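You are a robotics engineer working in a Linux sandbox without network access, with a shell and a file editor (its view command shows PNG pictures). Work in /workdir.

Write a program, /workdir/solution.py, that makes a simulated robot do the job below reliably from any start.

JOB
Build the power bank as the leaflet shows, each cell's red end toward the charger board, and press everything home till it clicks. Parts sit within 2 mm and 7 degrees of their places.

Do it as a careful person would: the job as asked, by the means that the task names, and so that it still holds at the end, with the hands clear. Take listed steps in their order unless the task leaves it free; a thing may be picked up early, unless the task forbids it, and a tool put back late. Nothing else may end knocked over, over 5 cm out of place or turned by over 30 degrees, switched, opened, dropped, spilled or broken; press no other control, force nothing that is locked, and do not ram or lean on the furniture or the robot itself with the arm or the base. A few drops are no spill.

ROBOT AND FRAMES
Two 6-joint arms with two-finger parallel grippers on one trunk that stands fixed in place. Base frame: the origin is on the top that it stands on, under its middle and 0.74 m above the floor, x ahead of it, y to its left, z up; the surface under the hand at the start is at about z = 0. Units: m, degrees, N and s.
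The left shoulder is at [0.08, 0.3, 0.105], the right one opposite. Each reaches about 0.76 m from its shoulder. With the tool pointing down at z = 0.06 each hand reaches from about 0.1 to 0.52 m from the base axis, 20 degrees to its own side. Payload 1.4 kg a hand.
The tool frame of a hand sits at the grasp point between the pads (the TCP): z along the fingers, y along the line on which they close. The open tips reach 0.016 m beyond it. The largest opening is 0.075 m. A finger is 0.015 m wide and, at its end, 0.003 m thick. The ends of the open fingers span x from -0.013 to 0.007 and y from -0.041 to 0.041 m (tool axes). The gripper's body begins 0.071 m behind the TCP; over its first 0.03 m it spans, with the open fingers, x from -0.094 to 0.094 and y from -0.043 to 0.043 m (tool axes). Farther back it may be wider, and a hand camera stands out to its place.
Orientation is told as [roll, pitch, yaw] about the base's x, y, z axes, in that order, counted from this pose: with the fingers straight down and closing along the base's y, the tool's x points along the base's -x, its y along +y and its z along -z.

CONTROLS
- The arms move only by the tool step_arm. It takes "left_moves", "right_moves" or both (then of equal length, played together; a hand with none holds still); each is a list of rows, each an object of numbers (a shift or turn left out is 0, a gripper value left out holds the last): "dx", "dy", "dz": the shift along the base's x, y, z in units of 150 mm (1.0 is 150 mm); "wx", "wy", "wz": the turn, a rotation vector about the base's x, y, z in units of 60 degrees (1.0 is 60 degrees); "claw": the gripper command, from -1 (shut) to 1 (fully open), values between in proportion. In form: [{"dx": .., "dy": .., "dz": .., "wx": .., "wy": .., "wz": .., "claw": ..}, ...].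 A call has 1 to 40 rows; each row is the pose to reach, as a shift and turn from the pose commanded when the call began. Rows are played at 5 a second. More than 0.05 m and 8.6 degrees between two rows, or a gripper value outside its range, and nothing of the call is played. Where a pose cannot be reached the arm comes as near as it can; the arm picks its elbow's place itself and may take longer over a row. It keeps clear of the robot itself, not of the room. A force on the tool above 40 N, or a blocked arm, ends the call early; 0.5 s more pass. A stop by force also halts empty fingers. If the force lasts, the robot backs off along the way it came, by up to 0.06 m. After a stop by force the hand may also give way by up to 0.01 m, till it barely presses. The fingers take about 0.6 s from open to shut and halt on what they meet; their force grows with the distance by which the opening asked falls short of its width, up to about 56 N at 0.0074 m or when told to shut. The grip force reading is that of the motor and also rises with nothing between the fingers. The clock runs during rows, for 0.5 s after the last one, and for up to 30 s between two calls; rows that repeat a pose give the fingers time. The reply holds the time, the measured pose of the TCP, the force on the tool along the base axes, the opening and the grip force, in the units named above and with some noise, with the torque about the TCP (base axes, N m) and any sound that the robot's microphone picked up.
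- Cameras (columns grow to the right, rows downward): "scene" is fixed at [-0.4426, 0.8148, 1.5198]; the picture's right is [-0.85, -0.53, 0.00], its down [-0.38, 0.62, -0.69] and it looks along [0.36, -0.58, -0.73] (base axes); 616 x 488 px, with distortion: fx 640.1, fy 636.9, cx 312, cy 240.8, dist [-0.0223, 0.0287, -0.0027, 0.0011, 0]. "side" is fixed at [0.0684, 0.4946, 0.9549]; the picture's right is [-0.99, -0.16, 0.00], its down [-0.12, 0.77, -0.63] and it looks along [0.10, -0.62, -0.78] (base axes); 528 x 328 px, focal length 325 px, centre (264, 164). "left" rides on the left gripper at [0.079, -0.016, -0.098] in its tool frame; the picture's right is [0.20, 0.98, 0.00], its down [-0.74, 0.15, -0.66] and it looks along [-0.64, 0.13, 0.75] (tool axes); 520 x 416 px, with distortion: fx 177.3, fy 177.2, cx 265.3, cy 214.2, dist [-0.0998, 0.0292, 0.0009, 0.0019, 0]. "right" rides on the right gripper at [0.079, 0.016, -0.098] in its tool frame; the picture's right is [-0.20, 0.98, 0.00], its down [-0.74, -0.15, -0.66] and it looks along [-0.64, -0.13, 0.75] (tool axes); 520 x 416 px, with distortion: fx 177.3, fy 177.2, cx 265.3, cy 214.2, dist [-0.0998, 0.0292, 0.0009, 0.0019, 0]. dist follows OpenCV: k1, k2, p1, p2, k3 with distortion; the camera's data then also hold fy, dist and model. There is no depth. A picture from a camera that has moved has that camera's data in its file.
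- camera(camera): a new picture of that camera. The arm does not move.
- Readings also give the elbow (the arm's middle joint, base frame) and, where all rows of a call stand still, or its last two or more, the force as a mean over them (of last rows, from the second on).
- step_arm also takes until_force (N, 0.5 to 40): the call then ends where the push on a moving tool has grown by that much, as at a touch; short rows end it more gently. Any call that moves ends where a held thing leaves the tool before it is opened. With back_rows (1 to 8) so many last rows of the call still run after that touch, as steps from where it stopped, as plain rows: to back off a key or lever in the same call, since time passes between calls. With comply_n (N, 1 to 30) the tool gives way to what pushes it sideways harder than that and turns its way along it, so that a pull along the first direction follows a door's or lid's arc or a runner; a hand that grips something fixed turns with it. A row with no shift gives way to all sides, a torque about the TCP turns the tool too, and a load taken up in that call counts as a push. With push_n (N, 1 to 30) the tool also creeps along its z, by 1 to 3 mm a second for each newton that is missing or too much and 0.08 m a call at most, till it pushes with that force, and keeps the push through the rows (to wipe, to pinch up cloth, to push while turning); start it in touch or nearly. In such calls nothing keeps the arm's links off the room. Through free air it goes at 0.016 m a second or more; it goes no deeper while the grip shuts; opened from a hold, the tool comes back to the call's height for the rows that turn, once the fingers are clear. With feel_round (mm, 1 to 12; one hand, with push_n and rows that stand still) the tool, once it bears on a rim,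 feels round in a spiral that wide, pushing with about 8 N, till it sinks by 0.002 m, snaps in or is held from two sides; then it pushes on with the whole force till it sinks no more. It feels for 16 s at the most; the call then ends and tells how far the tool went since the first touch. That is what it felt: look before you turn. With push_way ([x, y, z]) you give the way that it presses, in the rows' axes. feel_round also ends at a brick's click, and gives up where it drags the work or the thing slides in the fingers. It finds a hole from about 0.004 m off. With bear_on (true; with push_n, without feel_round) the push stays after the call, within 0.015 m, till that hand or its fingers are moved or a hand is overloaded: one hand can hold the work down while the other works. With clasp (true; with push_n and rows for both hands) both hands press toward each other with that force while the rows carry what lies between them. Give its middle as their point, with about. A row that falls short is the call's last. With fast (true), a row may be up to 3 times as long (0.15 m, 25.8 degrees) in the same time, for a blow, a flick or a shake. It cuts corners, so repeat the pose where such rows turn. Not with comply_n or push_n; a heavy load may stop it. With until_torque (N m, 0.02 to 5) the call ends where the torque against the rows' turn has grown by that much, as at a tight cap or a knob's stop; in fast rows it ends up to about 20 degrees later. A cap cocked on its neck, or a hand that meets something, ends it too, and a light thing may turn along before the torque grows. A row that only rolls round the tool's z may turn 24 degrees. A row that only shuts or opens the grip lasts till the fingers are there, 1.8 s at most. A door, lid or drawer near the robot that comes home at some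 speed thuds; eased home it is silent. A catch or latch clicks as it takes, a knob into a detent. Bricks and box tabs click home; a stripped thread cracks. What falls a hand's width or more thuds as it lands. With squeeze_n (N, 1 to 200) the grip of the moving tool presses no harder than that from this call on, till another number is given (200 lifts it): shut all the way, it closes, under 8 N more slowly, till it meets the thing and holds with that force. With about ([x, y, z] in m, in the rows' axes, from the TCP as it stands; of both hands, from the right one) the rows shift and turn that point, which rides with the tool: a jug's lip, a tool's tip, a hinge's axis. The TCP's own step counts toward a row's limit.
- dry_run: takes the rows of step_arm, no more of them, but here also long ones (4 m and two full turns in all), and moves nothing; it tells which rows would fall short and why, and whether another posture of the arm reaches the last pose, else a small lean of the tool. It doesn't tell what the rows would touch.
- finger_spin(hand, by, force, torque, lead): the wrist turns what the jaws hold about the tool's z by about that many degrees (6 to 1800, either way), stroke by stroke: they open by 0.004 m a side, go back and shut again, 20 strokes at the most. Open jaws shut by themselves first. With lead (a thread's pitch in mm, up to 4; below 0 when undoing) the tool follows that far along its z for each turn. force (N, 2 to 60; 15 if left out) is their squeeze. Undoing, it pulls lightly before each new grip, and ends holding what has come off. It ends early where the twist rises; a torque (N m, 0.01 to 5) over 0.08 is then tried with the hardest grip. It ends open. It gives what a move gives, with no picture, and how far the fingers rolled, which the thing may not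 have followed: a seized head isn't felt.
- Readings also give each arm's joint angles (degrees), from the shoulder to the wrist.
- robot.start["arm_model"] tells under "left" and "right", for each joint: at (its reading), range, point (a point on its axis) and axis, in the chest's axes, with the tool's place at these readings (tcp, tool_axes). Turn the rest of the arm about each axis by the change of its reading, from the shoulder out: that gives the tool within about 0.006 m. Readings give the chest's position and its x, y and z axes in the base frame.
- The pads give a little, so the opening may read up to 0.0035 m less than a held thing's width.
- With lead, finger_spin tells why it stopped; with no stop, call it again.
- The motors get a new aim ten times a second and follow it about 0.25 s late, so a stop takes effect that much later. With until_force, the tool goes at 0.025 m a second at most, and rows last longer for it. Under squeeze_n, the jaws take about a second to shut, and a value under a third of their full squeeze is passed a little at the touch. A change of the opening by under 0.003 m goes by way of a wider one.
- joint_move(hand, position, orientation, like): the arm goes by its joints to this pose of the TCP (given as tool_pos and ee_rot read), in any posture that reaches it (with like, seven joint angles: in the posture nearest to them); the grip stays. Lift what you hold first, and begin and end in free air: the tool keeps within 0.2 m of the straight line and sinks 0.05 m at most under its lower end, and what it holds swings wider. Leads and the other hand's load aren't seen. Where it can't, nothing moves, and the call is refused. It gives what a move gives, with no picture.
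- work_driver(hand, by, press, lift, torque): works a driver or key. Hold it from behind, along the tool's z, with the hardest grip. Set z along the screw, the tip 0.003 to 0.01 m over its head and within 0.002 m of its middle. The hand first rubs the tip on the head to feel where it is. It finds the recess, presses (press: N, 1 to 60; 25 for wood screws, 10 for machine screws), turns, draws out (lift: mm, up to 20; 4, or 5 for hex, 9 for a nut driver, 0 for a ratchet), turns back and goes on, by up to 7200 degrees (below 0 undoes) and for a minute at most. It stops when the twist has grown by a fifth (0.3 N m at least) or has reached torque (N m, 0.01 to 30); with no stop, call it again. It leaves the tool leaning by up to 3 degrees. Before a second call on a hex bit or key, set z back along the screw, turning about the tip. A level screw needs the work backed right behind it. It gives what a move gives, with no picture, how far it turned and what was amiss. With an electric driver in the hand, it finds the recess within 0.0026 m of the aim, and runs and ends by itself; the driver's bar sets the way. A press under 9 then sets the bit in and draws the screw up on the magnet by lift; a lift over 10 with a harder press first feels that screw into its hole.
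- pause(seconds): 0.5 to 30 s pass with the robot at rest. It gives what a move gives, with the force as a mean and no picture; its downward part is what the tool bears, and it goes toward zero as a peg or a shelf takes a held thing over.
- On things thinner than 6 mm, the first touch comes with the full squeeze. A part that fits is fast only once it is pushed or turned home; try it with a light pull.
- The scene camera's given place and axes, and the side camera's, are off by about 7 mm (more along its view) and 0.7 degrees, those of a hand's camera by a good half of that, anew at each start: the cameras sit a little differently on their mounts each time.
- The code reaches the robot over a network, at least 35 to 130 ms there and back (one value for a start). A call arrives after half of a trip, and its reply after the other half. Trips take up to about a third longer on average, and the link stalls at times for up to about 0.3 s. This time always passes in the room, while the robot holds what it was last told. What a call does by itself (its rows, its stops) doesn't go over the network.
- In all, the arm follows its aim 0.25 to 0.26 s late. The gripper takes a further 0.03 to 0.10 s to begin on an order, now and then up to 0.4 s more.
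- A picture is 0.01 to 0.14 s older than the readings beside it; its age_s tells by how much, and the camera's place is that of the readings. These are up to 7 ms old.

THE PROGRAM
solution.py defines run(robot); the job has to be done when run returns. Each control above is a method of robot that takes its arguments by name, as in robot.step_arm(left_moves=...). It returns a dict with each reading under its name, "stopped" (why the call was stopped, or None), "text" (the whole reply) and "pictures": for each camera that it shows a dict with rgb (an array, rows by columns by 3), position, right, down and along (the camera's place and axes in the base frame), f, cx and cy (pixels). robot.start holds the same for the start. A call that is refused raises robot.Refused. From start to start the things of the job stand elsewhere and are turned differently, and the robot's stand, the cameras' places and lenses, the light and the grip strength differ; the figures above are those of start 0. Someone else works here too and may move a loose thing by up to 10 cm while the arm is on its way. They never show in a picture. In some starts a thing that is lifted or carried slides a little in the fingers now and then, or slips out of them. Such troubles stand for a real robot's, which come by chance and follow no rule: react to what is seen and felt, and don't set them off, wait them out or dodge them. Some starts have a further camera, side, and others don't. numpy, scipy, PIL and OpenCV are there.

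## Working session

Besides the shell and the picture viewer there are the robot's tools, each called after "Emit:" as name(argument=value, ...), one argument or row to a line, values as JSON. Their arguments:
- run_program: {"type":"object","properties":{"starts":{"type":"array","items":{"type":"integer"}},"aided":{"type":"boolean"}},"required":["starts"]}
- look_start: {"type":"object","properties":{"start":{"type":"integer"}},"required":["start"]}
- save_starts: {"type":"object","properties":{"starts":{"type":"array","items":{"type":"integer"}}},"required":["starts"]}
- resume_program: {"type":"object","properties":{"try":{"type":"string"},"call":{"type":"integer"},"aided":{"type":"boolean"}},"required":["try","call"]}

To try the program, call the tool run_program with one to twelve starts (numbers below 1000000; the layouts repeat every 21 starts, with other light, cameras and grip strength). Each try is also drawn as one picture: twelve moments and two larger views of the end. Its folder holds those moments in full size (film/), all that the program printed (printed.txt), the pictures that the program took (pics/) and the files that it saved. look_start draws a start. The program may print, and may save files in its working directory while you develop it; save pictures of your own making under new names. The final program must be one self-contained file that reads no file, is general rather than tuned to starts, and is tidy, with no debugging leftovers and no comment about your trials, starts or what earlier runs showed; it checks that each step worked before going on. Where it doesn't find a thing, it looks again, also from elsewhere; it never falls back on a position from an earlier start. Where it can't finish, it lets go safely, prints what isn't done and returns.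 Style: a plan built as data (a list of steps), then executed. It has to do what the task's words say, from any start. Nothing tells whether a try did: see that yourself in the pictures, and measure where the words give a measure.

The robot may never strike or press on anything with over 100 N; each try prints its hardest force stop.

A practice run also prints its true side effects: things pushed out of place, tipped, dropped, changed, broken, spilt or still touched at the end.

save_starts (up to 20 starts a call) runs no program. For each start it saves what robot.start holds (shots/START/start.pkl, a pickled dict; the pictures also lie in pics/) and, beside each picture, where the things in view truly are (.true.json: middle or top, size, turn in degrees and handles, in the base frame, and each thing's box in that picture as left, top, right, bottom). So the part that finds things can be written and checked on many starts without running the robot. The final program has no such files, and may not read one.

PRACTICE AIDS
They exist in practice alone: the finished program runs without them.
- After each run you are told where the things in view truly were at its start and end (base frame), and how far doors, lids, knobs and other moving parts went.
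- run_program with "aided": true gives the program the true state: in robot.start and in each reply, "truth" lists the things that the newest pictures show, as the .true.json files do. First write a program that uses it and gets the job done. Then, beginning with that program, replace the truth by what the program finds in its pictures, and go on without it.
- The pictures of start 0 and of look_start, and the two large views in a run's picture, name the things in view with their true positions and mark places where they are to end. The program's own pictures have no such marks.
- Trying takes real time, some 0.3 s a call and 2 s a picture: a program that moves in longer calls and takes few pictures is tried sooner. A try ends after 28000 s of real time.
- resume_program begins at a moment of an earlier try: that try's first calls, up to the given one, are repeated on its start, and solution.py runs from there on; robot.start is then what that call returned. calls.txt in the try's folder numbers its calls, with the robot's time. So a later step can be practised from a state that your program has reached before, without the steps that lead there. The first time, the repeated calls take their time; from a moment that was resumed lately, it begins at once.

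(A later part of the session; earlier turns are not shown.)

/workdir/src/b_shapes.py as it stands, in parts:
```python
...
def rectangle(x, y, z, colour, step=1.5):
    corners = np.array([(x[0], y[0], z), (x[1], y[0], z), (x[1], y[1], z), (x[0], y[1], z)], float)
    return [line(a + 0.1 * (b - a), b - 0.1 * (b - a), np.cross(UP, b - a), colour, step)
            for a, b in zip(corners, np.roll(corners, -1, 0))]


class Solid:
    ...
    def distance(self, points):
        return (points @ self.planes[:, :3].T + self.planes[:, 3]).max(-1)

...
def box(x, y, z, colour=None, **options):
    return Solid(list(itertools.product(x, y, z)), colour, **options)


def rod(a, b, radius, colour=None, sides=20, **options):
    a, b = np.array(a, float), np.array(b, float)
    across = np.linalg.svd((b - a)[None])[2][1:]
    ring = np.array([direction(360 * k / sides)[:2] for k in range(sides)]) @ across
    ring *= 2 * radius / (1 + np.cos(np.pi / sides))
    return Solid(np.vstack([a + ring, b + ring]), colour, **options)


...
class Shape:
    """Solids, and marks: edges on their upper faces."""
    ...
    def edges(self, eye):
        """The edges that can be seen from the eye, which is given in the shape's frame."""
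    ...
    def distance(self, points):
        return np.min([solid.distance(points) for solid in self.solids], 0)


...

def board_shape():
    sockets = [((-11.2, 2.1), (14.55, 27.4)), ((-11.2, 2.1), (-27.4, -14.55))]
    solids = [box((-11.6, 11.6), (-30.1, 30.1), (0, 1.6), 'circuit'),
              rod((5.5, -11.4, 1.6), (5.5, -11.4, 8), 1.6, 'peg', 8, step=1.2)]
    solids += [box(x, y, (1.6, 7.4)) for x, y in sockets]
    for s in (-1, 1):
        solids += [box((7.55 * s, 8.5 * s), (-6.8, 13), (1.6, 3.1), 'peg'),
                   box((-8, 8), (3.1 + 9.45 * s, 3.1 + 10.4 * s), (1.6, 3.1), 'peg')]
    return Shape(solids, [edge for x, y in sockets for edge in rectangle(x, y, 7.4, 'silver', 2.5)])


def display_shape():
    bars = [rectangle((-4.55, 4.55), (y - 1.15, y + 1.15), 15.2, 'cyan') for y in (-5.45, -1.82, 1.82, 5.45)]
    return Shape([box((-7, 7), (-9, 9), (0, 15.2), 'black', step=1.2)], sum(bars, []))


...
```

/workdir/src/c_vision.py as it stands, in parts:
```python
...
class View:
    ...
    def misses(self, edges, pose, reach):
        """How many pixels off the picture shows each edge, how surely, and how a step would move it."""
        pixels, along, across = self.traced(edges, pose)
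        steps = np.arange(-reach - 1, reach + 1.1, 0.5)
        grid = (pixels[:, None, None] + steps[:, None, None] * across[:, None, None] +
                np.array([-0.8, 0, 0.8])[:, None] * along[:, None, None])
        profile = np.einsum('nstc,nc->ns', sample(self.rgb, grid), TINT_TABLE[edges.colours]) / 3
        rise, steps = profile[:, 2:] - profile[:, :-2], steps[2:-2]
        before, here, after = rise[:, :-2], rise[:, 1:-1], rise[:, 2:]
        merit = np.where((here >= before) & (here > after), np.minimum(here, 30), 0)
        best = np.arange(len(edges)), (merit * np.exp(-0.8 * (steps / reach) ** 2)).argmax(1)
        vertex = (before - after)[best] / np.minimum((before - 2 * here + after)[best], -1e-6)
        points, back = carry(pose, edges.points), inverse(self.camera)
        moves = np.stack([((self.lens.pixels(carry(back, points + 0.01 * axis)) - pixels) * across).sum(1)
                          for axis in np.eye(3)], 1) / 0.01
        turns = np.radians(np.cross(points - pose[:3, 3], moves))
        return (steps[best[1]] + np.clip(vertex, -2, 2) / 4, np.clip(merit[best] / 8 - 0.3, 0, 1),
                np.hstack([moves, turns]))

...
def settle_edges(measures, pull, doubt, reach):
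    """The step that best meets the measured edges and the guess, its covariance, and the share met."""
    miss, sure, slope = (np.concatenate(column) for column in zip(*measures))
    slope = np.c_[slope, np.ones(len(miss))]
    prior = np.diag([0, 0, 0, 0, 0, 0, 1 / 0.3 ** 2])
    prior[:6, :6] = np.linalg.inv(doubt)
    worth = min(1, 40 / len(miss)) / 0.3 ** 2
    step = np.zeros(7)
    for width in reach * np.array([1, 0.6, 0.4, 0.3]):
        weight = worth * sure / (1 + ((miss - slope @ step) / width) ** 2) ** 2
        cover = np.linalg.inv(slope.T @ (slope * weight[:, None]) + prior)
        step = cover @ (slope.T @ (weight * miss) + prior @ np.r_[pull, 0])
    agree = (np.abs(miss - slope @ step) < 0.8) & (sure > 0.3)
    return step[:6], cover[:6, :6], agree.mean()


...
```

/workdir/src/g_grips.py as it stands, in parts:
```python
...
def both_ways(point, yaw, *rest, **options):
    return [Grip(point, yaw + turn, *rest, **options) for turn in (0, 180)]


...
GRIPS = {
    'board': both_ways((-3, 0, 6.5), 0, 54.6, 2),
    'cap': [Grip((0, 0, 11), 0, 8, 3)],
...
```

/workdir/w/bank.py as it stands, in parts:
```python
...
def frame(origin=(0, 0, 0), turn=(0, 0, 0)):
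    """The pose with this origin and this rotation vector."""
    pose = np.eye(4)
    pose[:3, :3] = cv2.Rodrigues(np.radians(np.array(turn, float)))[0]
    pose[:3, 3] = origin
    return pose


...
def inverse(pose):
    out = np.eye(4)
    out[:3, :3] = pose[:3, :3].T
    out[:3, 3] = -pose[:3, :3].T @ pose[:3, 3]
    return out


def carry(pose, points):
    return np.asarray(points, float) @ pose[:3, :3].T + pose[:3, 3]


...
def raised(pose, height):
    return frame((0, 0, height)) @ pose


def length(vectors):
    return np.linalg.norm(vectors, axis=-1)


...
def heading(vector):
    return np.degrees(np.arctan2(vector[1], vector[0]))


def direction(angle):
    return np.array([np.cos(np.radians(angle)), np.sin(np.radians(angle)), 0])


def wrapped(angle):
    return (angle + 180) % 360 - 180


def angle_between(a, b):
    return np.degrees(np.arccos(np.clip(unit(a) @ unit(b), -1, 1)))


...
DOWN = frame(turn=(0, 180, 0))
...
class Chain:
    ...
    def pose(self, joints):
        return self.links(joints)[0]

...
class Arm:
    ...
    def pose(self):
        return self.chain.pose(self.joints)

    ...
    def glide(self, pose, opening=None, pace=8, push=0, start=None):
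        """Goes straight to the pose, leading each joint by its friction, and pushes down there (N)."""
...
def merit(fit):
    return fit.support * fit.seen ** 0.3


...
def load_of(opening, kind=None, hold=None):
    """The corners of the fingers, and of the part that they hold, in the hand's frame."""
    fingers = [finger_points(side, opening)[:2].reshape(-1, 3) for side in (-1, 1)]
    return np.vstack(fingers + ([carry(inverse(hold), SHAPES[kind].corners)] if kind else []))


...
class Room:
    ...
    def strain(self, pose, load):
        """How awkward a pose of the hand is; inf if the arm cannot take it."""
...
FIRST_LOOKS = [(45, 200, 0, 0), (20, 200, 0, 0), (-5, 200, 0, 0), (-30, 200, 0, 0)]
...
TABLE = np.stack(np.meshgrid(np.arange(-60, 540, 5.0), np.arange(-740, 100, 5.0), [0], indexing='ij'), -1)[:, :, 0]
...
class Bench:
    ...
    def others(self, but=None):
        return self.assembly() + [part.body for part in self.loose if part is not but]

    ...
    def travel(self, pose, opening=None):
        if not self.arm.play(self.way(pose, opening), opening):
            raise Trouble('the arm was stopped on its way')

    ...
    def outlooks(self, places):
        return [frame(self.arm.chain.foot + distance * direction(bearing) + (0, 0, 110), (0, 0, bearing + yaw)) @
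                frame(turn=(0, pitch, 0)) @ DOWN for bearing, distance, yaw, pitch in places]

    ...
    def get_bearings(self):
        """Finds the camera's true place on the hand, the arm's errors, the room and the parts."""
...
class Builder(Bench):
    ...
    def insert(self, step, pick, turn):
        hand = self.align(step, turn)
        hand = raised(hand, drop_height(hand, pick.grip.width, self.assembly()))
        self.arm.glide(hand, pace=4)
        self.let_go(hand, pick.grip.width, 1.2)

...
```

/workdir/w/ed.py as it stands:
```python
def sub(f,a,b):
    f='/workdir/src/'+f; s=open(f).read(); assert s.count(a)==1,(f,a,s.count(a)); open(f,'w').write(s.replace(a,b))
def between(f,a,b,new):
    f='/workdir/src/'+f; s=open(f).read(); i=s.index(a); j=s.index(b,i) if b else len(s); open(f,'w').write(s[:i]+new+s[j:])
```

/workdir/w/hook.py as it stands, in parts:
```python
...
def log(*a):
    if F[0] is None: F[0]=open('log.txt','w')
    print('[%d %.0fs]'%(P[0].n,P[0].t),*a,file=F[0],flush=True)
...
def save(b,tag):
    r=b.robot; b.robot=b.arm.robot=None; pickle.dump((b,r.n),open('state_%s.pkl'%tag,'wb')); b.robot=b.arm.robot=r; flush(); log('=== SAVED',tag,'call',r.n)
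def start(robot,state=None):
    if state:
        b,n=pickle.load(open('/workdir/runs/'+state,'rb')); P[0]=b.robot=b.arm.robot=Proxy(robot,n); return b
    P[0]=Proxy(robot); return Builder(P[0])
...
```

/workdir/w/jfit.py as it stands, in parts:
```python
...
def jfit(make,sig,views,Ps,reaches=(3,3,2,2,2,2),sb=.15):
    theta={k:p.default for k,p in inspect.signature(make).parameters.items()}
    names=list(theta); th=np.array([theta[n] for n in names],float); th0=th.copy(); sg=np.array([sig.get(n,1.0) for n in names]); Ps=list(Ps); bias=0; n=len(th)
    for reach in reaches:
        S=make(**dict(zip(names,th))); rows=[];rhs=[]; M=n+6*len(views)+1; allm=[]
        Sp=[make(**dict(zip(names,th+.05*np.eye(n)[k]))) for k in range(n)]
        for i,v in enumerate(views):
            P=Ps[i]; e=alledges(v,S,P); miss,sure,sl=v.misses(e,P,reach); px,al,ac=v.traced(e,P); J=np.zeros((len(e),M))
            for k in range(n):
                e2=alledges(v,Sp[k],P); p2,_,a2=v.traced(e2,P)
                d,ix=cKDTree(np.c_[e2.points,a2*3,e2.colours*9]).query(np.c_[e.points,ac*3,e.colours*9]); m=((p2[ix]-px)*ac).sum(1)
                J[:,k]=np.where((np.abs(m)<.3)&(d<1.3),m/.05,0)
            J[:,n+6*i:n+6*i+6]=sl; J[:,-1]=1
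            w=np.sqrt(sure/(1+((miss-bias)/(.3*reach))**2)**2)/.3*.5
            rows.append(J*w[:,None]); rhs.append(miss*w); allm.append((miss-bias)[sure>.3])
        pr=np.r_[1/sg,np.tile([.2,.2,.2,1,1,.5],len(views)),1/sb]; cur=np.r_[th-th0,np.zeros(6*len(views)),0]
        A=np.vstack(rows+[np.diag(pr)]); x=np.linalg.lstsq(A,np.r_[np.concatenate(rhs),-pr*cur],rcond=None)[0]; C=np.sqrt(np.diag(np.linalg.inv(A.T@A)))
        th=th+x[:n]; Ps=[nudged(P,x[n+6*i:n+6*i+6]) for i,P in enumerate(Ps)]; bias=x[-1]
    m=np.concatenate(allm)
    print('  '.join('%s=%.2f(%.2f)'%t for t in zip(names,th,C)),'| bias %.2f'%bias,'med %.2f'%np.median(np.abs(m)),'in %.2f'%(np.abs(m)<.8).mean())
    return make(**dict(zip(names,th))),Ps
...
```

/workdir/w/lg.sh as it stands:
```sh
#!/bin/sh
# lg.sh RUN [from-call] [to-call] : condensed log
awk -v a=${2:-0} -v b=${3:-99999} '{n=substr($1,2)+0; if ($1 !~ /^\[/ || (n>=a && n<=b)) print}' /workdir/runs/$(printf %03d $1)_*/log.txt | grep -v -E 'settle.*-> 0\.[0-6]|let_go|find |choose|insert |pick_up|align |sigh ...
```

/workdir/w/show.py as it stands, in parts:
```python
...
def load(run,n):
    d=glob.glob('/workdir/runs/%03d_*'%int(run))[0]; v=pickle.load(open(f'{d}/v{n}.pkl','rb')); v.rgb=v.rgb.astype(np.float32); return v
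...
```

Emit:
resume_program(
  try="013_start14",
  call=44,
  aided=true,
)

```text
start 14: the program ran to its end; ended at 68 s after 9 calls; force stops 0; side effects: none; picture: runs/021_start14/film.png
truly, at the start (base frame, m): white bank shell middle [0.282, -0.311, 0.012], turned -86.0 degrees; red contact strip middle [0.368, -0.119, 0.014], turned 4.0 degrees; yellow contact strip middle [0.414, -0.115, 0.014], turned 4.0 degrees; black contact strip middle [0.46, -0.112, 0.014], turned 4.0 degrees; charger board middle [0.281, -0.1, 0.018], turned -86.0 degrees; level display middle [0.15, -0.347, 0.008], turned 166.0 degrees; blue button cap middle [0.276, -0.464, 0.013], turned -12.0 degrees; round green cell middle [0.491, -0.592, 0.009], turned -89.0 degrees; round green cell middle [0.117, -0.528, 0.009], turned 92.0 degrees; round green cell middle [0.297, -0.603, 0.009], turned -175.0 degrees; round green cell middle [0.189, -0.42, 0.009], turned 39.0 degrees; round green cell middle [0.149, -0.431, 0.009], turned -118.0 degrees; round green cell middle [0.457, -0.471, 0.014], turned 103.0 degrees; orange cell strap middle [0.199, -0.667, 0.013], turned -76.0 degrees; orange cell strap middle [0.296, -0.642, 0.013], turned -76.0 degrees; blue bank lid middle [0.388, -0.321, 0.019], turned -97.0 degrees
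truly, at the end (base frame, m): white bank shell middle [0.282, -0.311, 0.012], turned -86.0 degrees; red contact strip middle [0.368, -0.119, 0.014], turned 4.0 degrees; yellow contact strip middle [0.414, -0.115, 0.014], turned 4.0 degrees; black contact strip middle [0.46, -0.112, 0.014], turned 4.0 degrees; charger board middle [0.28, -0.1, 0.018], turned -86.0 degrees; level display middle [0.15, -0.347, 0.008], turned 166.0 degrees; round green cell middle [0.491, -0.592, 0.009], turned -89.0 degrees; round green cell middle [0.117, -0.528, 0.009], turned 92.0 degrees; round green cell middle [0.297, -0.603, 0.009], turned -175.0 degrees; round green cell middle [0.189, -0.42, 0.009], turned 39.0 degrees; round green cell middle [0.149, -0.431, 0.009], turned -118.0 degrees; round green cell middle [0.457, -0.471, 0.014], turned 103.0 degrees; orange cell strap middle [0.199, -0.667, 0.013], turned -76.0 degrees; orange cell strap middle [0.296, -0.642, 0.013], turned -76.0 degrees; blue bank lid middle [0.388, -0.321, 0.019], turned -97.0 degrees; black parts rest middle [0.36, -0.119, 0.007], turned -86.0 degrees
Traceback (most recent call last):
  File "/workdir/w/hook.py", line 79, in run
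    try: f(robot)
         ~^^^^^^^
  File "solution.py", line 8, in run
    if k in (0,3,4,5,6): b.do(step); save(b,str(k+1))
                         ~~~~^^^^^^
  File "/workdir/w/bank.py", line 1477, in do
    self.pick_up(part, pick)
    ~~~~~~~~~~~~^^^^^^^^^^^^
  File "/workdir/w/hook.py", line 40, in g
    try: r=f(self,*a,**k)
           ~^^^^^^^^^^^^^
  File "/workdir/w/bank.py", line 1412, in pick_up
    raise Trouble(f'the grip on the {part.kind} failed')
bank.Trouble: the grip on the board failed

calls 53 sim 68 real 8 cpu 1
```

```bash
cd /workdir && sh w/lg.sh 21 | head -120
```

```text
[47 58s] confirm board@P(280.1,-99.0,16.8 h-85.2 t2.5) -> True 
[47 58s] approach charger board -> (board@P(282.2,-100.0,15.8 h-85.6 t0.9) Pick(P(-3.0,0.0,4.5 h-0.0 t0.0) y180 w55 o67 c0.9) P(0.0,0.0,0.0 h0.0 t0.0)) 
[49 62s] settle P(281.9,-96.8,30.1 h-85.6 t0.9) 1.20 -> 1.14 err [-0.95 -0.63 -0.6] F [ 0. -0.4 0. ]
[51 66s] grip 0.80 15 -> None 57.2
[52 67s] grip 66.60 -> None 66.3
[53 68s] Traceback (most recent call last):
 File "/workdir/w/hook.py", line 79, in run
 try: f(robot)
 ~^^^^^^^
 File "solution.py", line 8, in run
 if k in (0,3,4,5,6): b.do(step); save(b,str(k+1))
 ~~~~^^^^^^
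 File "/workdir/w/bank.py", line 1477, in do
 ~~~~~~~~~~~~^^^^^^^^^^^^
 File "/workdir/w/hook.py", line 40, in g
 try: r=f(self,*a,**k)
 ~^^^^^^^^^^^^^
 raise Trouble(f'the grip on the {part.kind} failed')
bank.Trouble: the grip on the board failed
```

```bash
cd /workdir && cat > solution.py <<'E'
import sys; sys.path.insert(0,'/workdir/w')
from hook import *
@guarded
def run(robot):
    b=start(robot); a=b.arm; b.get_bearings(); save(b,'0'); out=[]
    ok=cv2.erode(b.bare.astype(np.uint8),np.ones((9,9),np.uint8))>0; G=TABLE[ok]
    G=G[[all(s.distance(carry(inverse(p),g))>28 for s,p in b.others()) for g in G]]
    rng=np.random.default_rng(1); k=0
    for az in (-65,-30,5,45):
        for r in (150,230,310,390,450)[::1 if k%2 else -1]:
            w=a.chain.foot+r*direction(az); g=G[length(G-w).argmin()]
            if length(g-w)>55: continue
            hand=frame(g,(0,0,az+rng.uniform(-70,70)))@DOWN
            if b.room.strain(raised(hand,5),load_of(0))>6: continue
            try:
                b.travel(raised(hand,16),0); a.glide(raised(hand,-4),pace=4); q1=a.joints; f1=a.force
                a.glide(raised(hand,-4),pace=4,push=5); out.append((q1,f1,a.joints,a.force)); log('touch r%.0f az%.0f'%(length(g-a.chain.foot),heading(g-a.chain.foot)),'%.1f %.1f'%(a.chain.pose(q1)[2,3],f1[2]),'%.1f %.1f'%(a.pose[2,3],a.force[2]))
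            except Trouble as e: log(e)
        k+=1
    b.travel(b.outlooks(FIRST_LOOKS)[1]); pickle.dump(out,open('touch.pkl','wb'))
E
python - <<'E'
import sys; sys.path.insert(0,'/workdir/w')
from ed import *
between('b_shapes.py','def board_shape','def display_shape','''def board_shape():
    sockets = [((-11.3, 2.1), (14.45, 27.3)), ((-11.3, 2.1), (-27.3, -14.45))]
    solids = [box((-11.6, 11.6), (-30, 30), (0, 1.6), 'circuit'),
              rod((5.35, -11.35, 1.6), (5.35, -11.35, 8), 1.6, 'peg', 8, step=1.2)]
    solids += [box(x, y, (1.6, 7.3)) for x, y in sockets]
    for s in (-1, 1):
        solids += [box((7.35 * s, 8.3 * s), (-6.8, 12.8), (1.6, 3.1), 'peg'),
                   box((-7.8, 7.8), (3 + 9.3 * s, 3 + 10.3 * s), (1.6, 3.1), 'peg')]
    return Shape(solids, [edge for x, y in sockets for edge in rectangle(x, y, 7.3, 'silver', 2.5)])


''')
sub('c_vision.py','''np.clip(merit[best] / 8 - 0.3, 0, 1),
                np.hstack([moves, turns]))''','''np.clip(merit[best] / 8 - 0.3, 0, 1),
                np.hstack([moves, turns]), edges.colours)''')
between('c_vision.py','    miss, sure, slope = (np','    for width in reach','''    miss, sure, slope, colours = (np.concatenate(column) for column in zip(*measures))
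    blurs = colours[:, None] == np.unique(colours)
    slope, pull = np.c_[slope, blurs], np.r_[pull, np.zeros(blurs.shape[1])]
    prior = np.eye(len(pull)) / 0.3 ** 2
    prior[:6, :6] = np.linalg.inv(doubt)
    worth = min(1, 40 / len(miss)) / 0.3 ** 2
    step = np.zeros(len(pull))
''')
sub('c_vision.py','prior @ np.r_[pull, 0])','prior @ pull)')
sub('g_grips.py',"both_ways((-3, 0, 6.5), 0, 54.6, 2)","both_ways((-3, 0, 6.5), 0, 54.6, 1.3)")
E
sed -i 's/miss,sure,sl=v.misses/miss,sure,sl,_=v.misses/' w/jfit.py w/shapefit.py; sh w/mk.sh
```

```text
(no output)
```

Emit:
run_program(
  starts=[14,15,17],
  aided=true,
)

```text
start 14: the program ran to its end; ended at 180 s after 124 calls; force stops 0; side effects: none; picture: runs/022_start14/film.png
truly, at the start (base frame, m): white bank shell middle [0.282, -0.311, 0.012], turned -86.0 degrees; red contact strip middle [0.368, -0.119, 0.014], turned 4.0 degrees; yellow contact strip middle [0.414, -0.115, 0.014], turned 4.0 degrees; black contact strip middle [0.46, -0.112, 0.014], turned 4.0 degrees; charger board middle [0.281, -0.1, 0.018], turned -86.0 degrees; level display middle [0.15, -0.347, 0.008], turned 166.0 degrees; blue button cap middle [0.276, -0.464, 0.013], turned -12.0 degrees; round green cell middle [0.491, -0.592, 0.009], turned -89.0 degrees; round green cell middle [0.117, -0.528, 0.009], turned 92.0 degrees; round green cell middle [0.297, -0.603, 0.009], turned -175.0 degrees; round green cell middle [0.189, -0.42, 0.009], turned 39.0 degrees; round green cell middle [0.149, -0.431, 0.009], turned -118.0 degrees; round green cell middle [0.457, -0.471, 0.014], turned 103.0 degrees; orange cell strap middle [0.199, -0.667, 0.013], turned -76.0 degrees; orange cell strap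 middle [0.296, -0.642, 0.013], turned -76.0 degrees; blue bank lid middle [0.388, -0.321, 0.019], turned -97.0 degrees
truly, at the end (base frame, m): white bank shell middle [0.282, -0.311, 0.012], turned -86.0 degrees; red contact strip middle [0.368, -0.119, 0.014], turned 4.0 degrees; yellow contact strip middle [0.414, -0.115, 0.014], turned 4.0 degrees; black contact strip middle [0.46, -0.112, 0.014], turned 4.0 degrees; charger board middle [0.281, -0.1, 0.018], turned -86.0 degrees; level display middle [0.15, -0.347, 0.008], turned 166.0 degrees; blue button cap middle [0.276, -0.464, 0.013], turned -12.0 degrees; round green cell middle [0.491, -0.592, 0.009], turned -89.0 degrees; round green cell middle [0.117, -0.528, 0.009], turned 92.0 degrees; round green cell middle [0.297, -0.603, 0.009], turned -175.0 degrees; round green cell middle [0.189, -0.42, 0.009], turned 39.0 degrees; round green cell middle [0.149, -0.431, 0.009], turned -118.0 degrees; round green cell middle [0.457, -0.471, 0.014], turned 103.0 degrees; orange cell strap middle [0.199, -0.667, 0.013], turned -76.0 degrees; orange cell strap middle [0.296, -0.642, 0.013], turned -76.0 degrees; blue bank lid middle [0.388, -0.321, 0.019], turned -97.0 degrees
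calls 124 sim 180 real 125 cpu 26

start 15: the program ran to its end; ended at 147 s after 101 calls; force stops 0; side effects: none; picture: runs/022_start15/film.png
truly, at the start (base frame, m): white bank shell middle [0.29, -0.206, 0.012], turned -89.0 degrees; red contact strip middle [0.339, -0.027, 0.014], turned 3.0 degrees; yellow contact strip middle [0.385, -0.025, 0.014], turned 3.0 degrees; black contact strip middle [0.431, -0.022, 0.014], turned 3.0 degrees; charger board middle [0.251, -0.007, 0.018], turned -87.0 degrees; level display middle [0.194, -0.151, 0.008], turned -171.0 degrees; blue button cap middle [0.473, -0.053, 0.008], turned 88.0 degrees; round green cell middle [0.17, -0.569, 0.009], turned 134.0 degrees; round green cell middle [0.155, -0.05, 0.009], turned 82.0 degrees; round green cell middle [0.311, -0.322, 0.009], turned -145.0 degrees; round green cell middle [0.192, -0.31, 0.009], turned -151.0 degrees; round green cell middle [0.491, -0.402, 0.009], turned 110.0 degrees; round green cell middle [0.489, -0.52, 0.009], turned -102.0 degrees; orange cell strap middle [0.271, -0.546, 0.013], turned -110.0 degrees; orange cell strap middle [0.366, -0.579, 0.013], turned -110.0 degrees; blue bank lid middle [0.415, -0.217, 0.019], turned -112.0 degrees
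truly, at the end (base frame, m): white bank shell middle [0.29, -0.206, 0.012], turned -89.0 degrees; red contact strip middle [0.339, -0.027, 0.014], turned 3.0 degrees; yellow contact strip middle [0.385, -0.025, 0.014], turned 3.0 degrees; black contact strip middle [0.431, -0.022, 0.014], turned 3.0 degrees; charger board middle [0.251, -0.007, 0.018], turned -87.0 degrees; level display middle [0.194, -0.151, 0.008], turned -171.0 degrees; blue button cap middle [0.473, -0.053, 0.008], turned 88.0 degrees; round green cell middle [0.17, -0.569, 0.009], turned 134.0 degrees; round green cell middle [0.155, -0.05, 0.009], turned 82.0 degrees; round green cell middle [0.311, -0.322, 0.009], turned -145.0 degrees; round green cell middle [0.192, -0.31, 0.009], turned -151.0 degrees; round green cell middle [0.491, -0.402, 0.009], turned 110.0 degrees; round green cell middle [0.489, -0.52, 0.009], turned -102.0 degrees; orange cell strap middle [0.271, -0.546, 0.013], turned -110.0 degrees; orange cell strap middle [0.366, -0.579, 0.013], turned -110.0 degrees; blue bank lid middle [0.415, -0.217, 0.019], turned -112.0 degrees
calls 101 sim 147 real 111 cpu 24

start 17: the program ran to its end; ended at 167 s after 116 calls; force stops 0; side effects: none; picture: runs/022_start17/film.png
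truly, at the start (base frame, m): white bank shell middle [0.266, -0.328, 0.012], turned -82.0 degrees; red contact strip middle [0.337, -0.143, 0.014], turned -4.0 degrees; yellow contact strip middle [0.383, -0.147, 0.014], turned -4.0 degrees; black contact strip middle [0.429, -0.15, 0.014], turned -4.0 degrees; charger board middle [0.253, -0.112, 0.018], turned -94.0 degrees; level display middle [0.301, -0.041, 0.008], turned 9.0 degrees; blue button cap middle [0.428, -0.031, 0.008], turned -155.0 degrees; round green cell middle [0.477, -0.489, 0.012], turned -128.0 degrees; round green cell middle [0.147, -0.424, 0.009], turned -89.0 degrees; round green cell middle [0.39, -0.476, 0.016], turned -33.0 degrees; round green cell middle [0.169, -0.34, 0.009], turned -142.0 degrees; round green cell middle [0.493, -0.59, 0.009], turned 94.0 degrees; round green cell middle [0.133, -0.519, 0.009], turned -65.0 degrees; orange cell strap middle [0.307, -0.644, 0.013], turned -92.0 degrees; orange cell strap middle [0.407, -0.647, 0.013], turned -92.0 degrees; blue bank lid middle [0.392, -0.332, 0.019], turned -98.0 degrees
truly, at the end (base frame, m): white bank shell middle [0.266, -0.328, 0.012], turned -82.0 degrees; red contact strip middle [0.337, -0.143, 0.014], turned -4.0 degrees; yellow contact strip middle [0.383, -0.147, 0.014], turned -4.0 degrees; black contact strip middle [0.429, -0.15, 0.014], turned -4.0 degrees; charger board middle [0.253, -0.112, 0.018], turned -94.0 degrees; level display middle [0.301, -0.041, 0.008], turned 9.0 degrees; blue button cap middle [0.428, -0.031, 0.008], turned -155.0 degrees; round green cell middle [0.477, -0.489, 0.012], turned -128.0 degrees; round green cell middle [0.147, -0.424, 0.009], turned -89.0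 degrees; round green cell middle [0.39, -0.476, 0.016], turned -33.0 degrees; round green cell middle [0.169, -0.34, 0.009], turned -142.0 degrees; round green cell middle [0.493, -0.59, 0.009], turned 94.0 degrees; round green cell middle [0.133, -0.519, 0.009], turned -65.0 degrees; orange cell strap middle [0.307, -0.644, 0.013], turned -92.0 degrees; orange cell strap middle [0.407, -0.647, 0.013], turned -92.0 degrees; blue bank lid middle [0.392, -0.332, 0.019], turned -98.0 degrees
calls 116 sim 167 real 121 cpu 25
```

```bash
cd /workdir && for r in runs/022_*; do echo $r; grep -E 'touch|!!|Error|  calibrate \[1[2-9]\] +-> [0-9]' $r/log.txt | cut -c1-170 | sed 's/^\[[^]]*\] //' | paste -sd'|' ; done
```

```text
runs/022_start14
 calibrate [14]  -> 14 P(283.7,-310.2,0.0 h-85.8 t0.0)[-0.36  0.41 -0.77 -0.18  1.92  0.1  -0.06  0.93  1.15  0.07  0.05 -0.7  -1.37 -0.36 -0.19  0.09 -0.06]|touch r360 az-63 2.5 6.5 2.1 7.0|touch r309 az-65 2.0 6.4 1.8 9.5|touch r230 az-66 1.7 8.0 1.6 8.7|touch r135 az-68 1.3 8.2 1.3 10.4|touch r238 az-33 1.9 6.5 1.7 9.3|touch r304 az-27 2.2 7.3 2.0 8.1|touch r370 az-23 2.5 6.6 2.1 8.2|touch r151 az6 1.4 10.6 1.4 10.7|touch r148 az45 1.4 9.9 1.4 11.1|touch r230 az46 2.1 8.5 1.9 8.7|touch r337 az49 2.9 6.4 2.7 6.9|touch r389 az45 3.5 5.9 3.1 7.0|touch r422 az41 3.5 5.8 3.1 7.0
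runs/022_start15
 calibrate [14]  -> 11 P(285.5,-205.9,0.0 h-89.1 t0.0)[-0.69  0.82  0.38  0.03 -1.29  0.08 -0.05  1.21  1.13 -0.27 -0.33 -0.38 -1.25 -0.19  0.09 -0.    0.16]|touch r284 az-62 5.0 10.3 4.7 10.3|touch r231 az-66 4.4 10.0 4.3 10.9|touch r150 az-64 3.1 13.2 3.0 13.4|touch r150 az-30 2.3 9.1 2.3 11.6|touch r330 az-35 4.6 6.9 4.3 9.4|touch r392 az-30 5.3 7.6 4.8 9.3|touch r446 az-30 5.9 6.4 5.2 6.7|touch r406 az4 3.7 6.1 3.2 7.3|touch r237 az48 1.9 8.9 1.7 9.9
runs/022_start17
 calibrate [14]  -> 13 P(276.5,-330.3,0.0 h-82.2 t0.0)[-0.45  0.04 -2.53  0.31 -3.99  0.09 -0.05  0.91  1.22  0.11  0.02 -0.59 -1.3   0.66 -0.49  0.1  -0.02]|touch r391 az-65 4.7 7.7 4.4 9.0|touch r309 az-65 4.0 7.5 3.8 8.7|touch r235 az-61 2.7 8.2 2.6 9.6|touch r148 az-66 2.0 9.6 1.9 11.1|touch r157 az-31 2.0 9.8 2.0 11.4|touch r201 az-35 2.4 10.5 2.3 10.7|touch r286 az5 2.7 7.8 2.5 10.3|touch r216 az50 2.6 9.0 2.5 11.4|touch r322 az48 3.7 8.0 3.5 10.3|touch r393 az43 4.3 7.1 4.0 6.8|touch r419 az40 4.6 6.4 4.4 9.0
```

```bash
cd /workdir; cat > w/cmp.py <<'E'
from show import *
NAME={'shell':'shell','lid':'bank lid','cell':'green cell','strap':'strap','board':'charger','display':'display','cap':'button cap','red strip':'red contact','yellow strip':'yellow contact','black strip':'black contact'}
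MID={'board':4.5,'display':7.75,'cap':7.5,'cell':0,'strap':3,'lid':2.7,'shell':12}
def truth_in_shell(v,kind,near):
    sh=[t for t in v.truth if 'shell' in t['name']][0]; S=frame(1000*np.array(sh['centre'])-(0,0,12),(0,0,sh['yaw']))
    c=[(carry(inverse(S),1000*np.array(t['centre'])),t) for t in v.truth if NAME[kind] in t['name']]
    if not c: return None
    p,t=min(c,key=lambda x:length(x[0]-near)); return p,wrapped(t['yaw']-sh['yaw']),t['tilt']
if __name__=='__main__':
  for n in sys.argv[2].split(','):
    v=load(sys.argv[1],n); sf=[f for k,f in v.fits if k=='shell']; pf=[(k,f) for k,f in v.fits if k!='shell']
    if not sf or not pf: continue
    S=max(sf,key=merit).pose; k,f=pf[-1]; L=inverse(S)@f.pose; e=carry(L,(0,0,MID.get(k,8.25))); t=truth_in_shell(v,k,e)
    print(n,k,'est',e,'yaw %.1f tilt %.1f s%.2f'%(heading(L[:3,0]),angle_between(L[:3,2],UP),f.support),'truth',t,'err',t and e-t[0],'hand',(inverse(S)@v.hand)[:3,3])
E
python w/cmp.py 15 54,58,62,66,75,84,87,89,111,114,116,120,129; python w/cmp.py 17 53,56,113
```

```text
54 board est [-75.1   -1.67  43.58] yaw -0.2 tilt 4.2 s0.65 truth (array([-76.3 ,  -1.68,  41.  ]), 0.0, 0) err [1.2  0.01 2.58] hand [-76.63  -1.46  42.99]
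58 board est [-73.34  -0.46  33.31] yaw 0.0 tilt 0.3 s0.68 truth (array([-73.17,   0.1 ,  32.  ]), 0.0, 4) err [-0.16 -0.56  1.31] hand [-74.76  -0.2   33.12]
62 board est [-73.53  -0.28  33.39] yaw 0.2 tilt 0.3 s0.69 truth (array([-73.17,   0.1 ,  32.  ]), 0.0, 5) err [-0.36 -0.38  1.39] hand [-74.76  -0.02  33.44]
66 board est [-73.35   0.01  14.61] yaw -2.0 tilt 3.3 s0.67 truth (array([-73.24,  -0.89,  14.  ]), 0.0, 0) err [-0.11  0.91  0.61] hand [-72.89   0.91  35.74]
75 board est [-73.37   0.03  12.63] yaw 0.0 tilt 3.8 s0.87 truth (array([-73.44,  -0.33,  13.  ]), 0.0, 0) err [ 0.07  0.35 -0.37] hand [-73.29   7.3   35.92]
84 cap est [-66.27  -8.5   50.21] yaw 89.3 tilt 0.6 s1.00 truth (array([-66.73, -13.1 ,  56.  ]), 114.0, 1) err [ 0.46  4.59 -5.79] hand [-66.69  -9.66  49.18]
87 cap est [-69.03 -10.65  29.08] yaw 90.2 tilt 0.4 s1.00 truth (array([-69.93, -14.77,  34.  ]), 114.0, 1) err [ 0.9   4.12 -4.92] hand [-69.5  -11.95  27.81]
89 cap est [-68.92 -11.07  28.7 ] yaw 89.9 tilt 0.2 s1.00 truth (array([-70.03, -15.77,  34.  ]), 114.0, 0) err [ 1.11  4.7  -5.3 ] hand [-69.37 -12.34  27.45]
111 display est [-71.06  -0.46  50.55] yaw -0.8 tilt 9.8 s0.64 truth (array([-71.55,  -1.53,  46.  ]), -1.0, 2) err [0.5  1.07 4.55] hand [-70.95  -0.16  49.56]
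114 display est [-74.06   1.52  37.32] yaw 0.3 tilt 2.3 s0.61 truth (array([-74.33,   0.77,  33.  ]), 0.0, 9) err [0.27 0.75 4.32] hand [-73.9    2.42  36.24]
116 display est [-73.98   2.66  36.08] yaw 0.0 tilt 1.5 s0.67 truth (array([-74.12,   2.76,  32.  ]), 0.0, 11) err [ 0.13 -0.11  4.08] hand [-73.62   3.72  35.05]
120 display est [-72.45   3.37  19.22] yaw -1.1 tilt 3.3 s0.79 truth (array([-74.12,   2.76,  19.  ]), 0.0, 0) err [1.67 0.61 0.22] hand [-72.6    2.86  36.59]
129 display est [-72.96   0.54  21.12] yaw -1.3 tilt 6.5 s0.90 truth (array([-74.12,   2.76,  17.  ]), 0.0, 0) err [ 1.16 -2.22  4.12] hand [-72.99   1.32  35.14]
53 board est [-76.6   -1.08  43.2 ] yaw -0.3 tilt 5.2 s0.66 truth (array([-77.23,  -0.61,  41.  ]), 0.0, 0) err [ 0.63 -0.46  2.2 ] hand [-77.66  -0.82  41.99]
56 board est [-73.37   0.01  32.92] yaw -0.6 tilt 0.1 s0.68 truth (array([-73.17,   0.1 ,  31.  ]), 0.0, 5) err [-0.2  -0.1   1.92] hand [-74.38   0.25  32.16]
```

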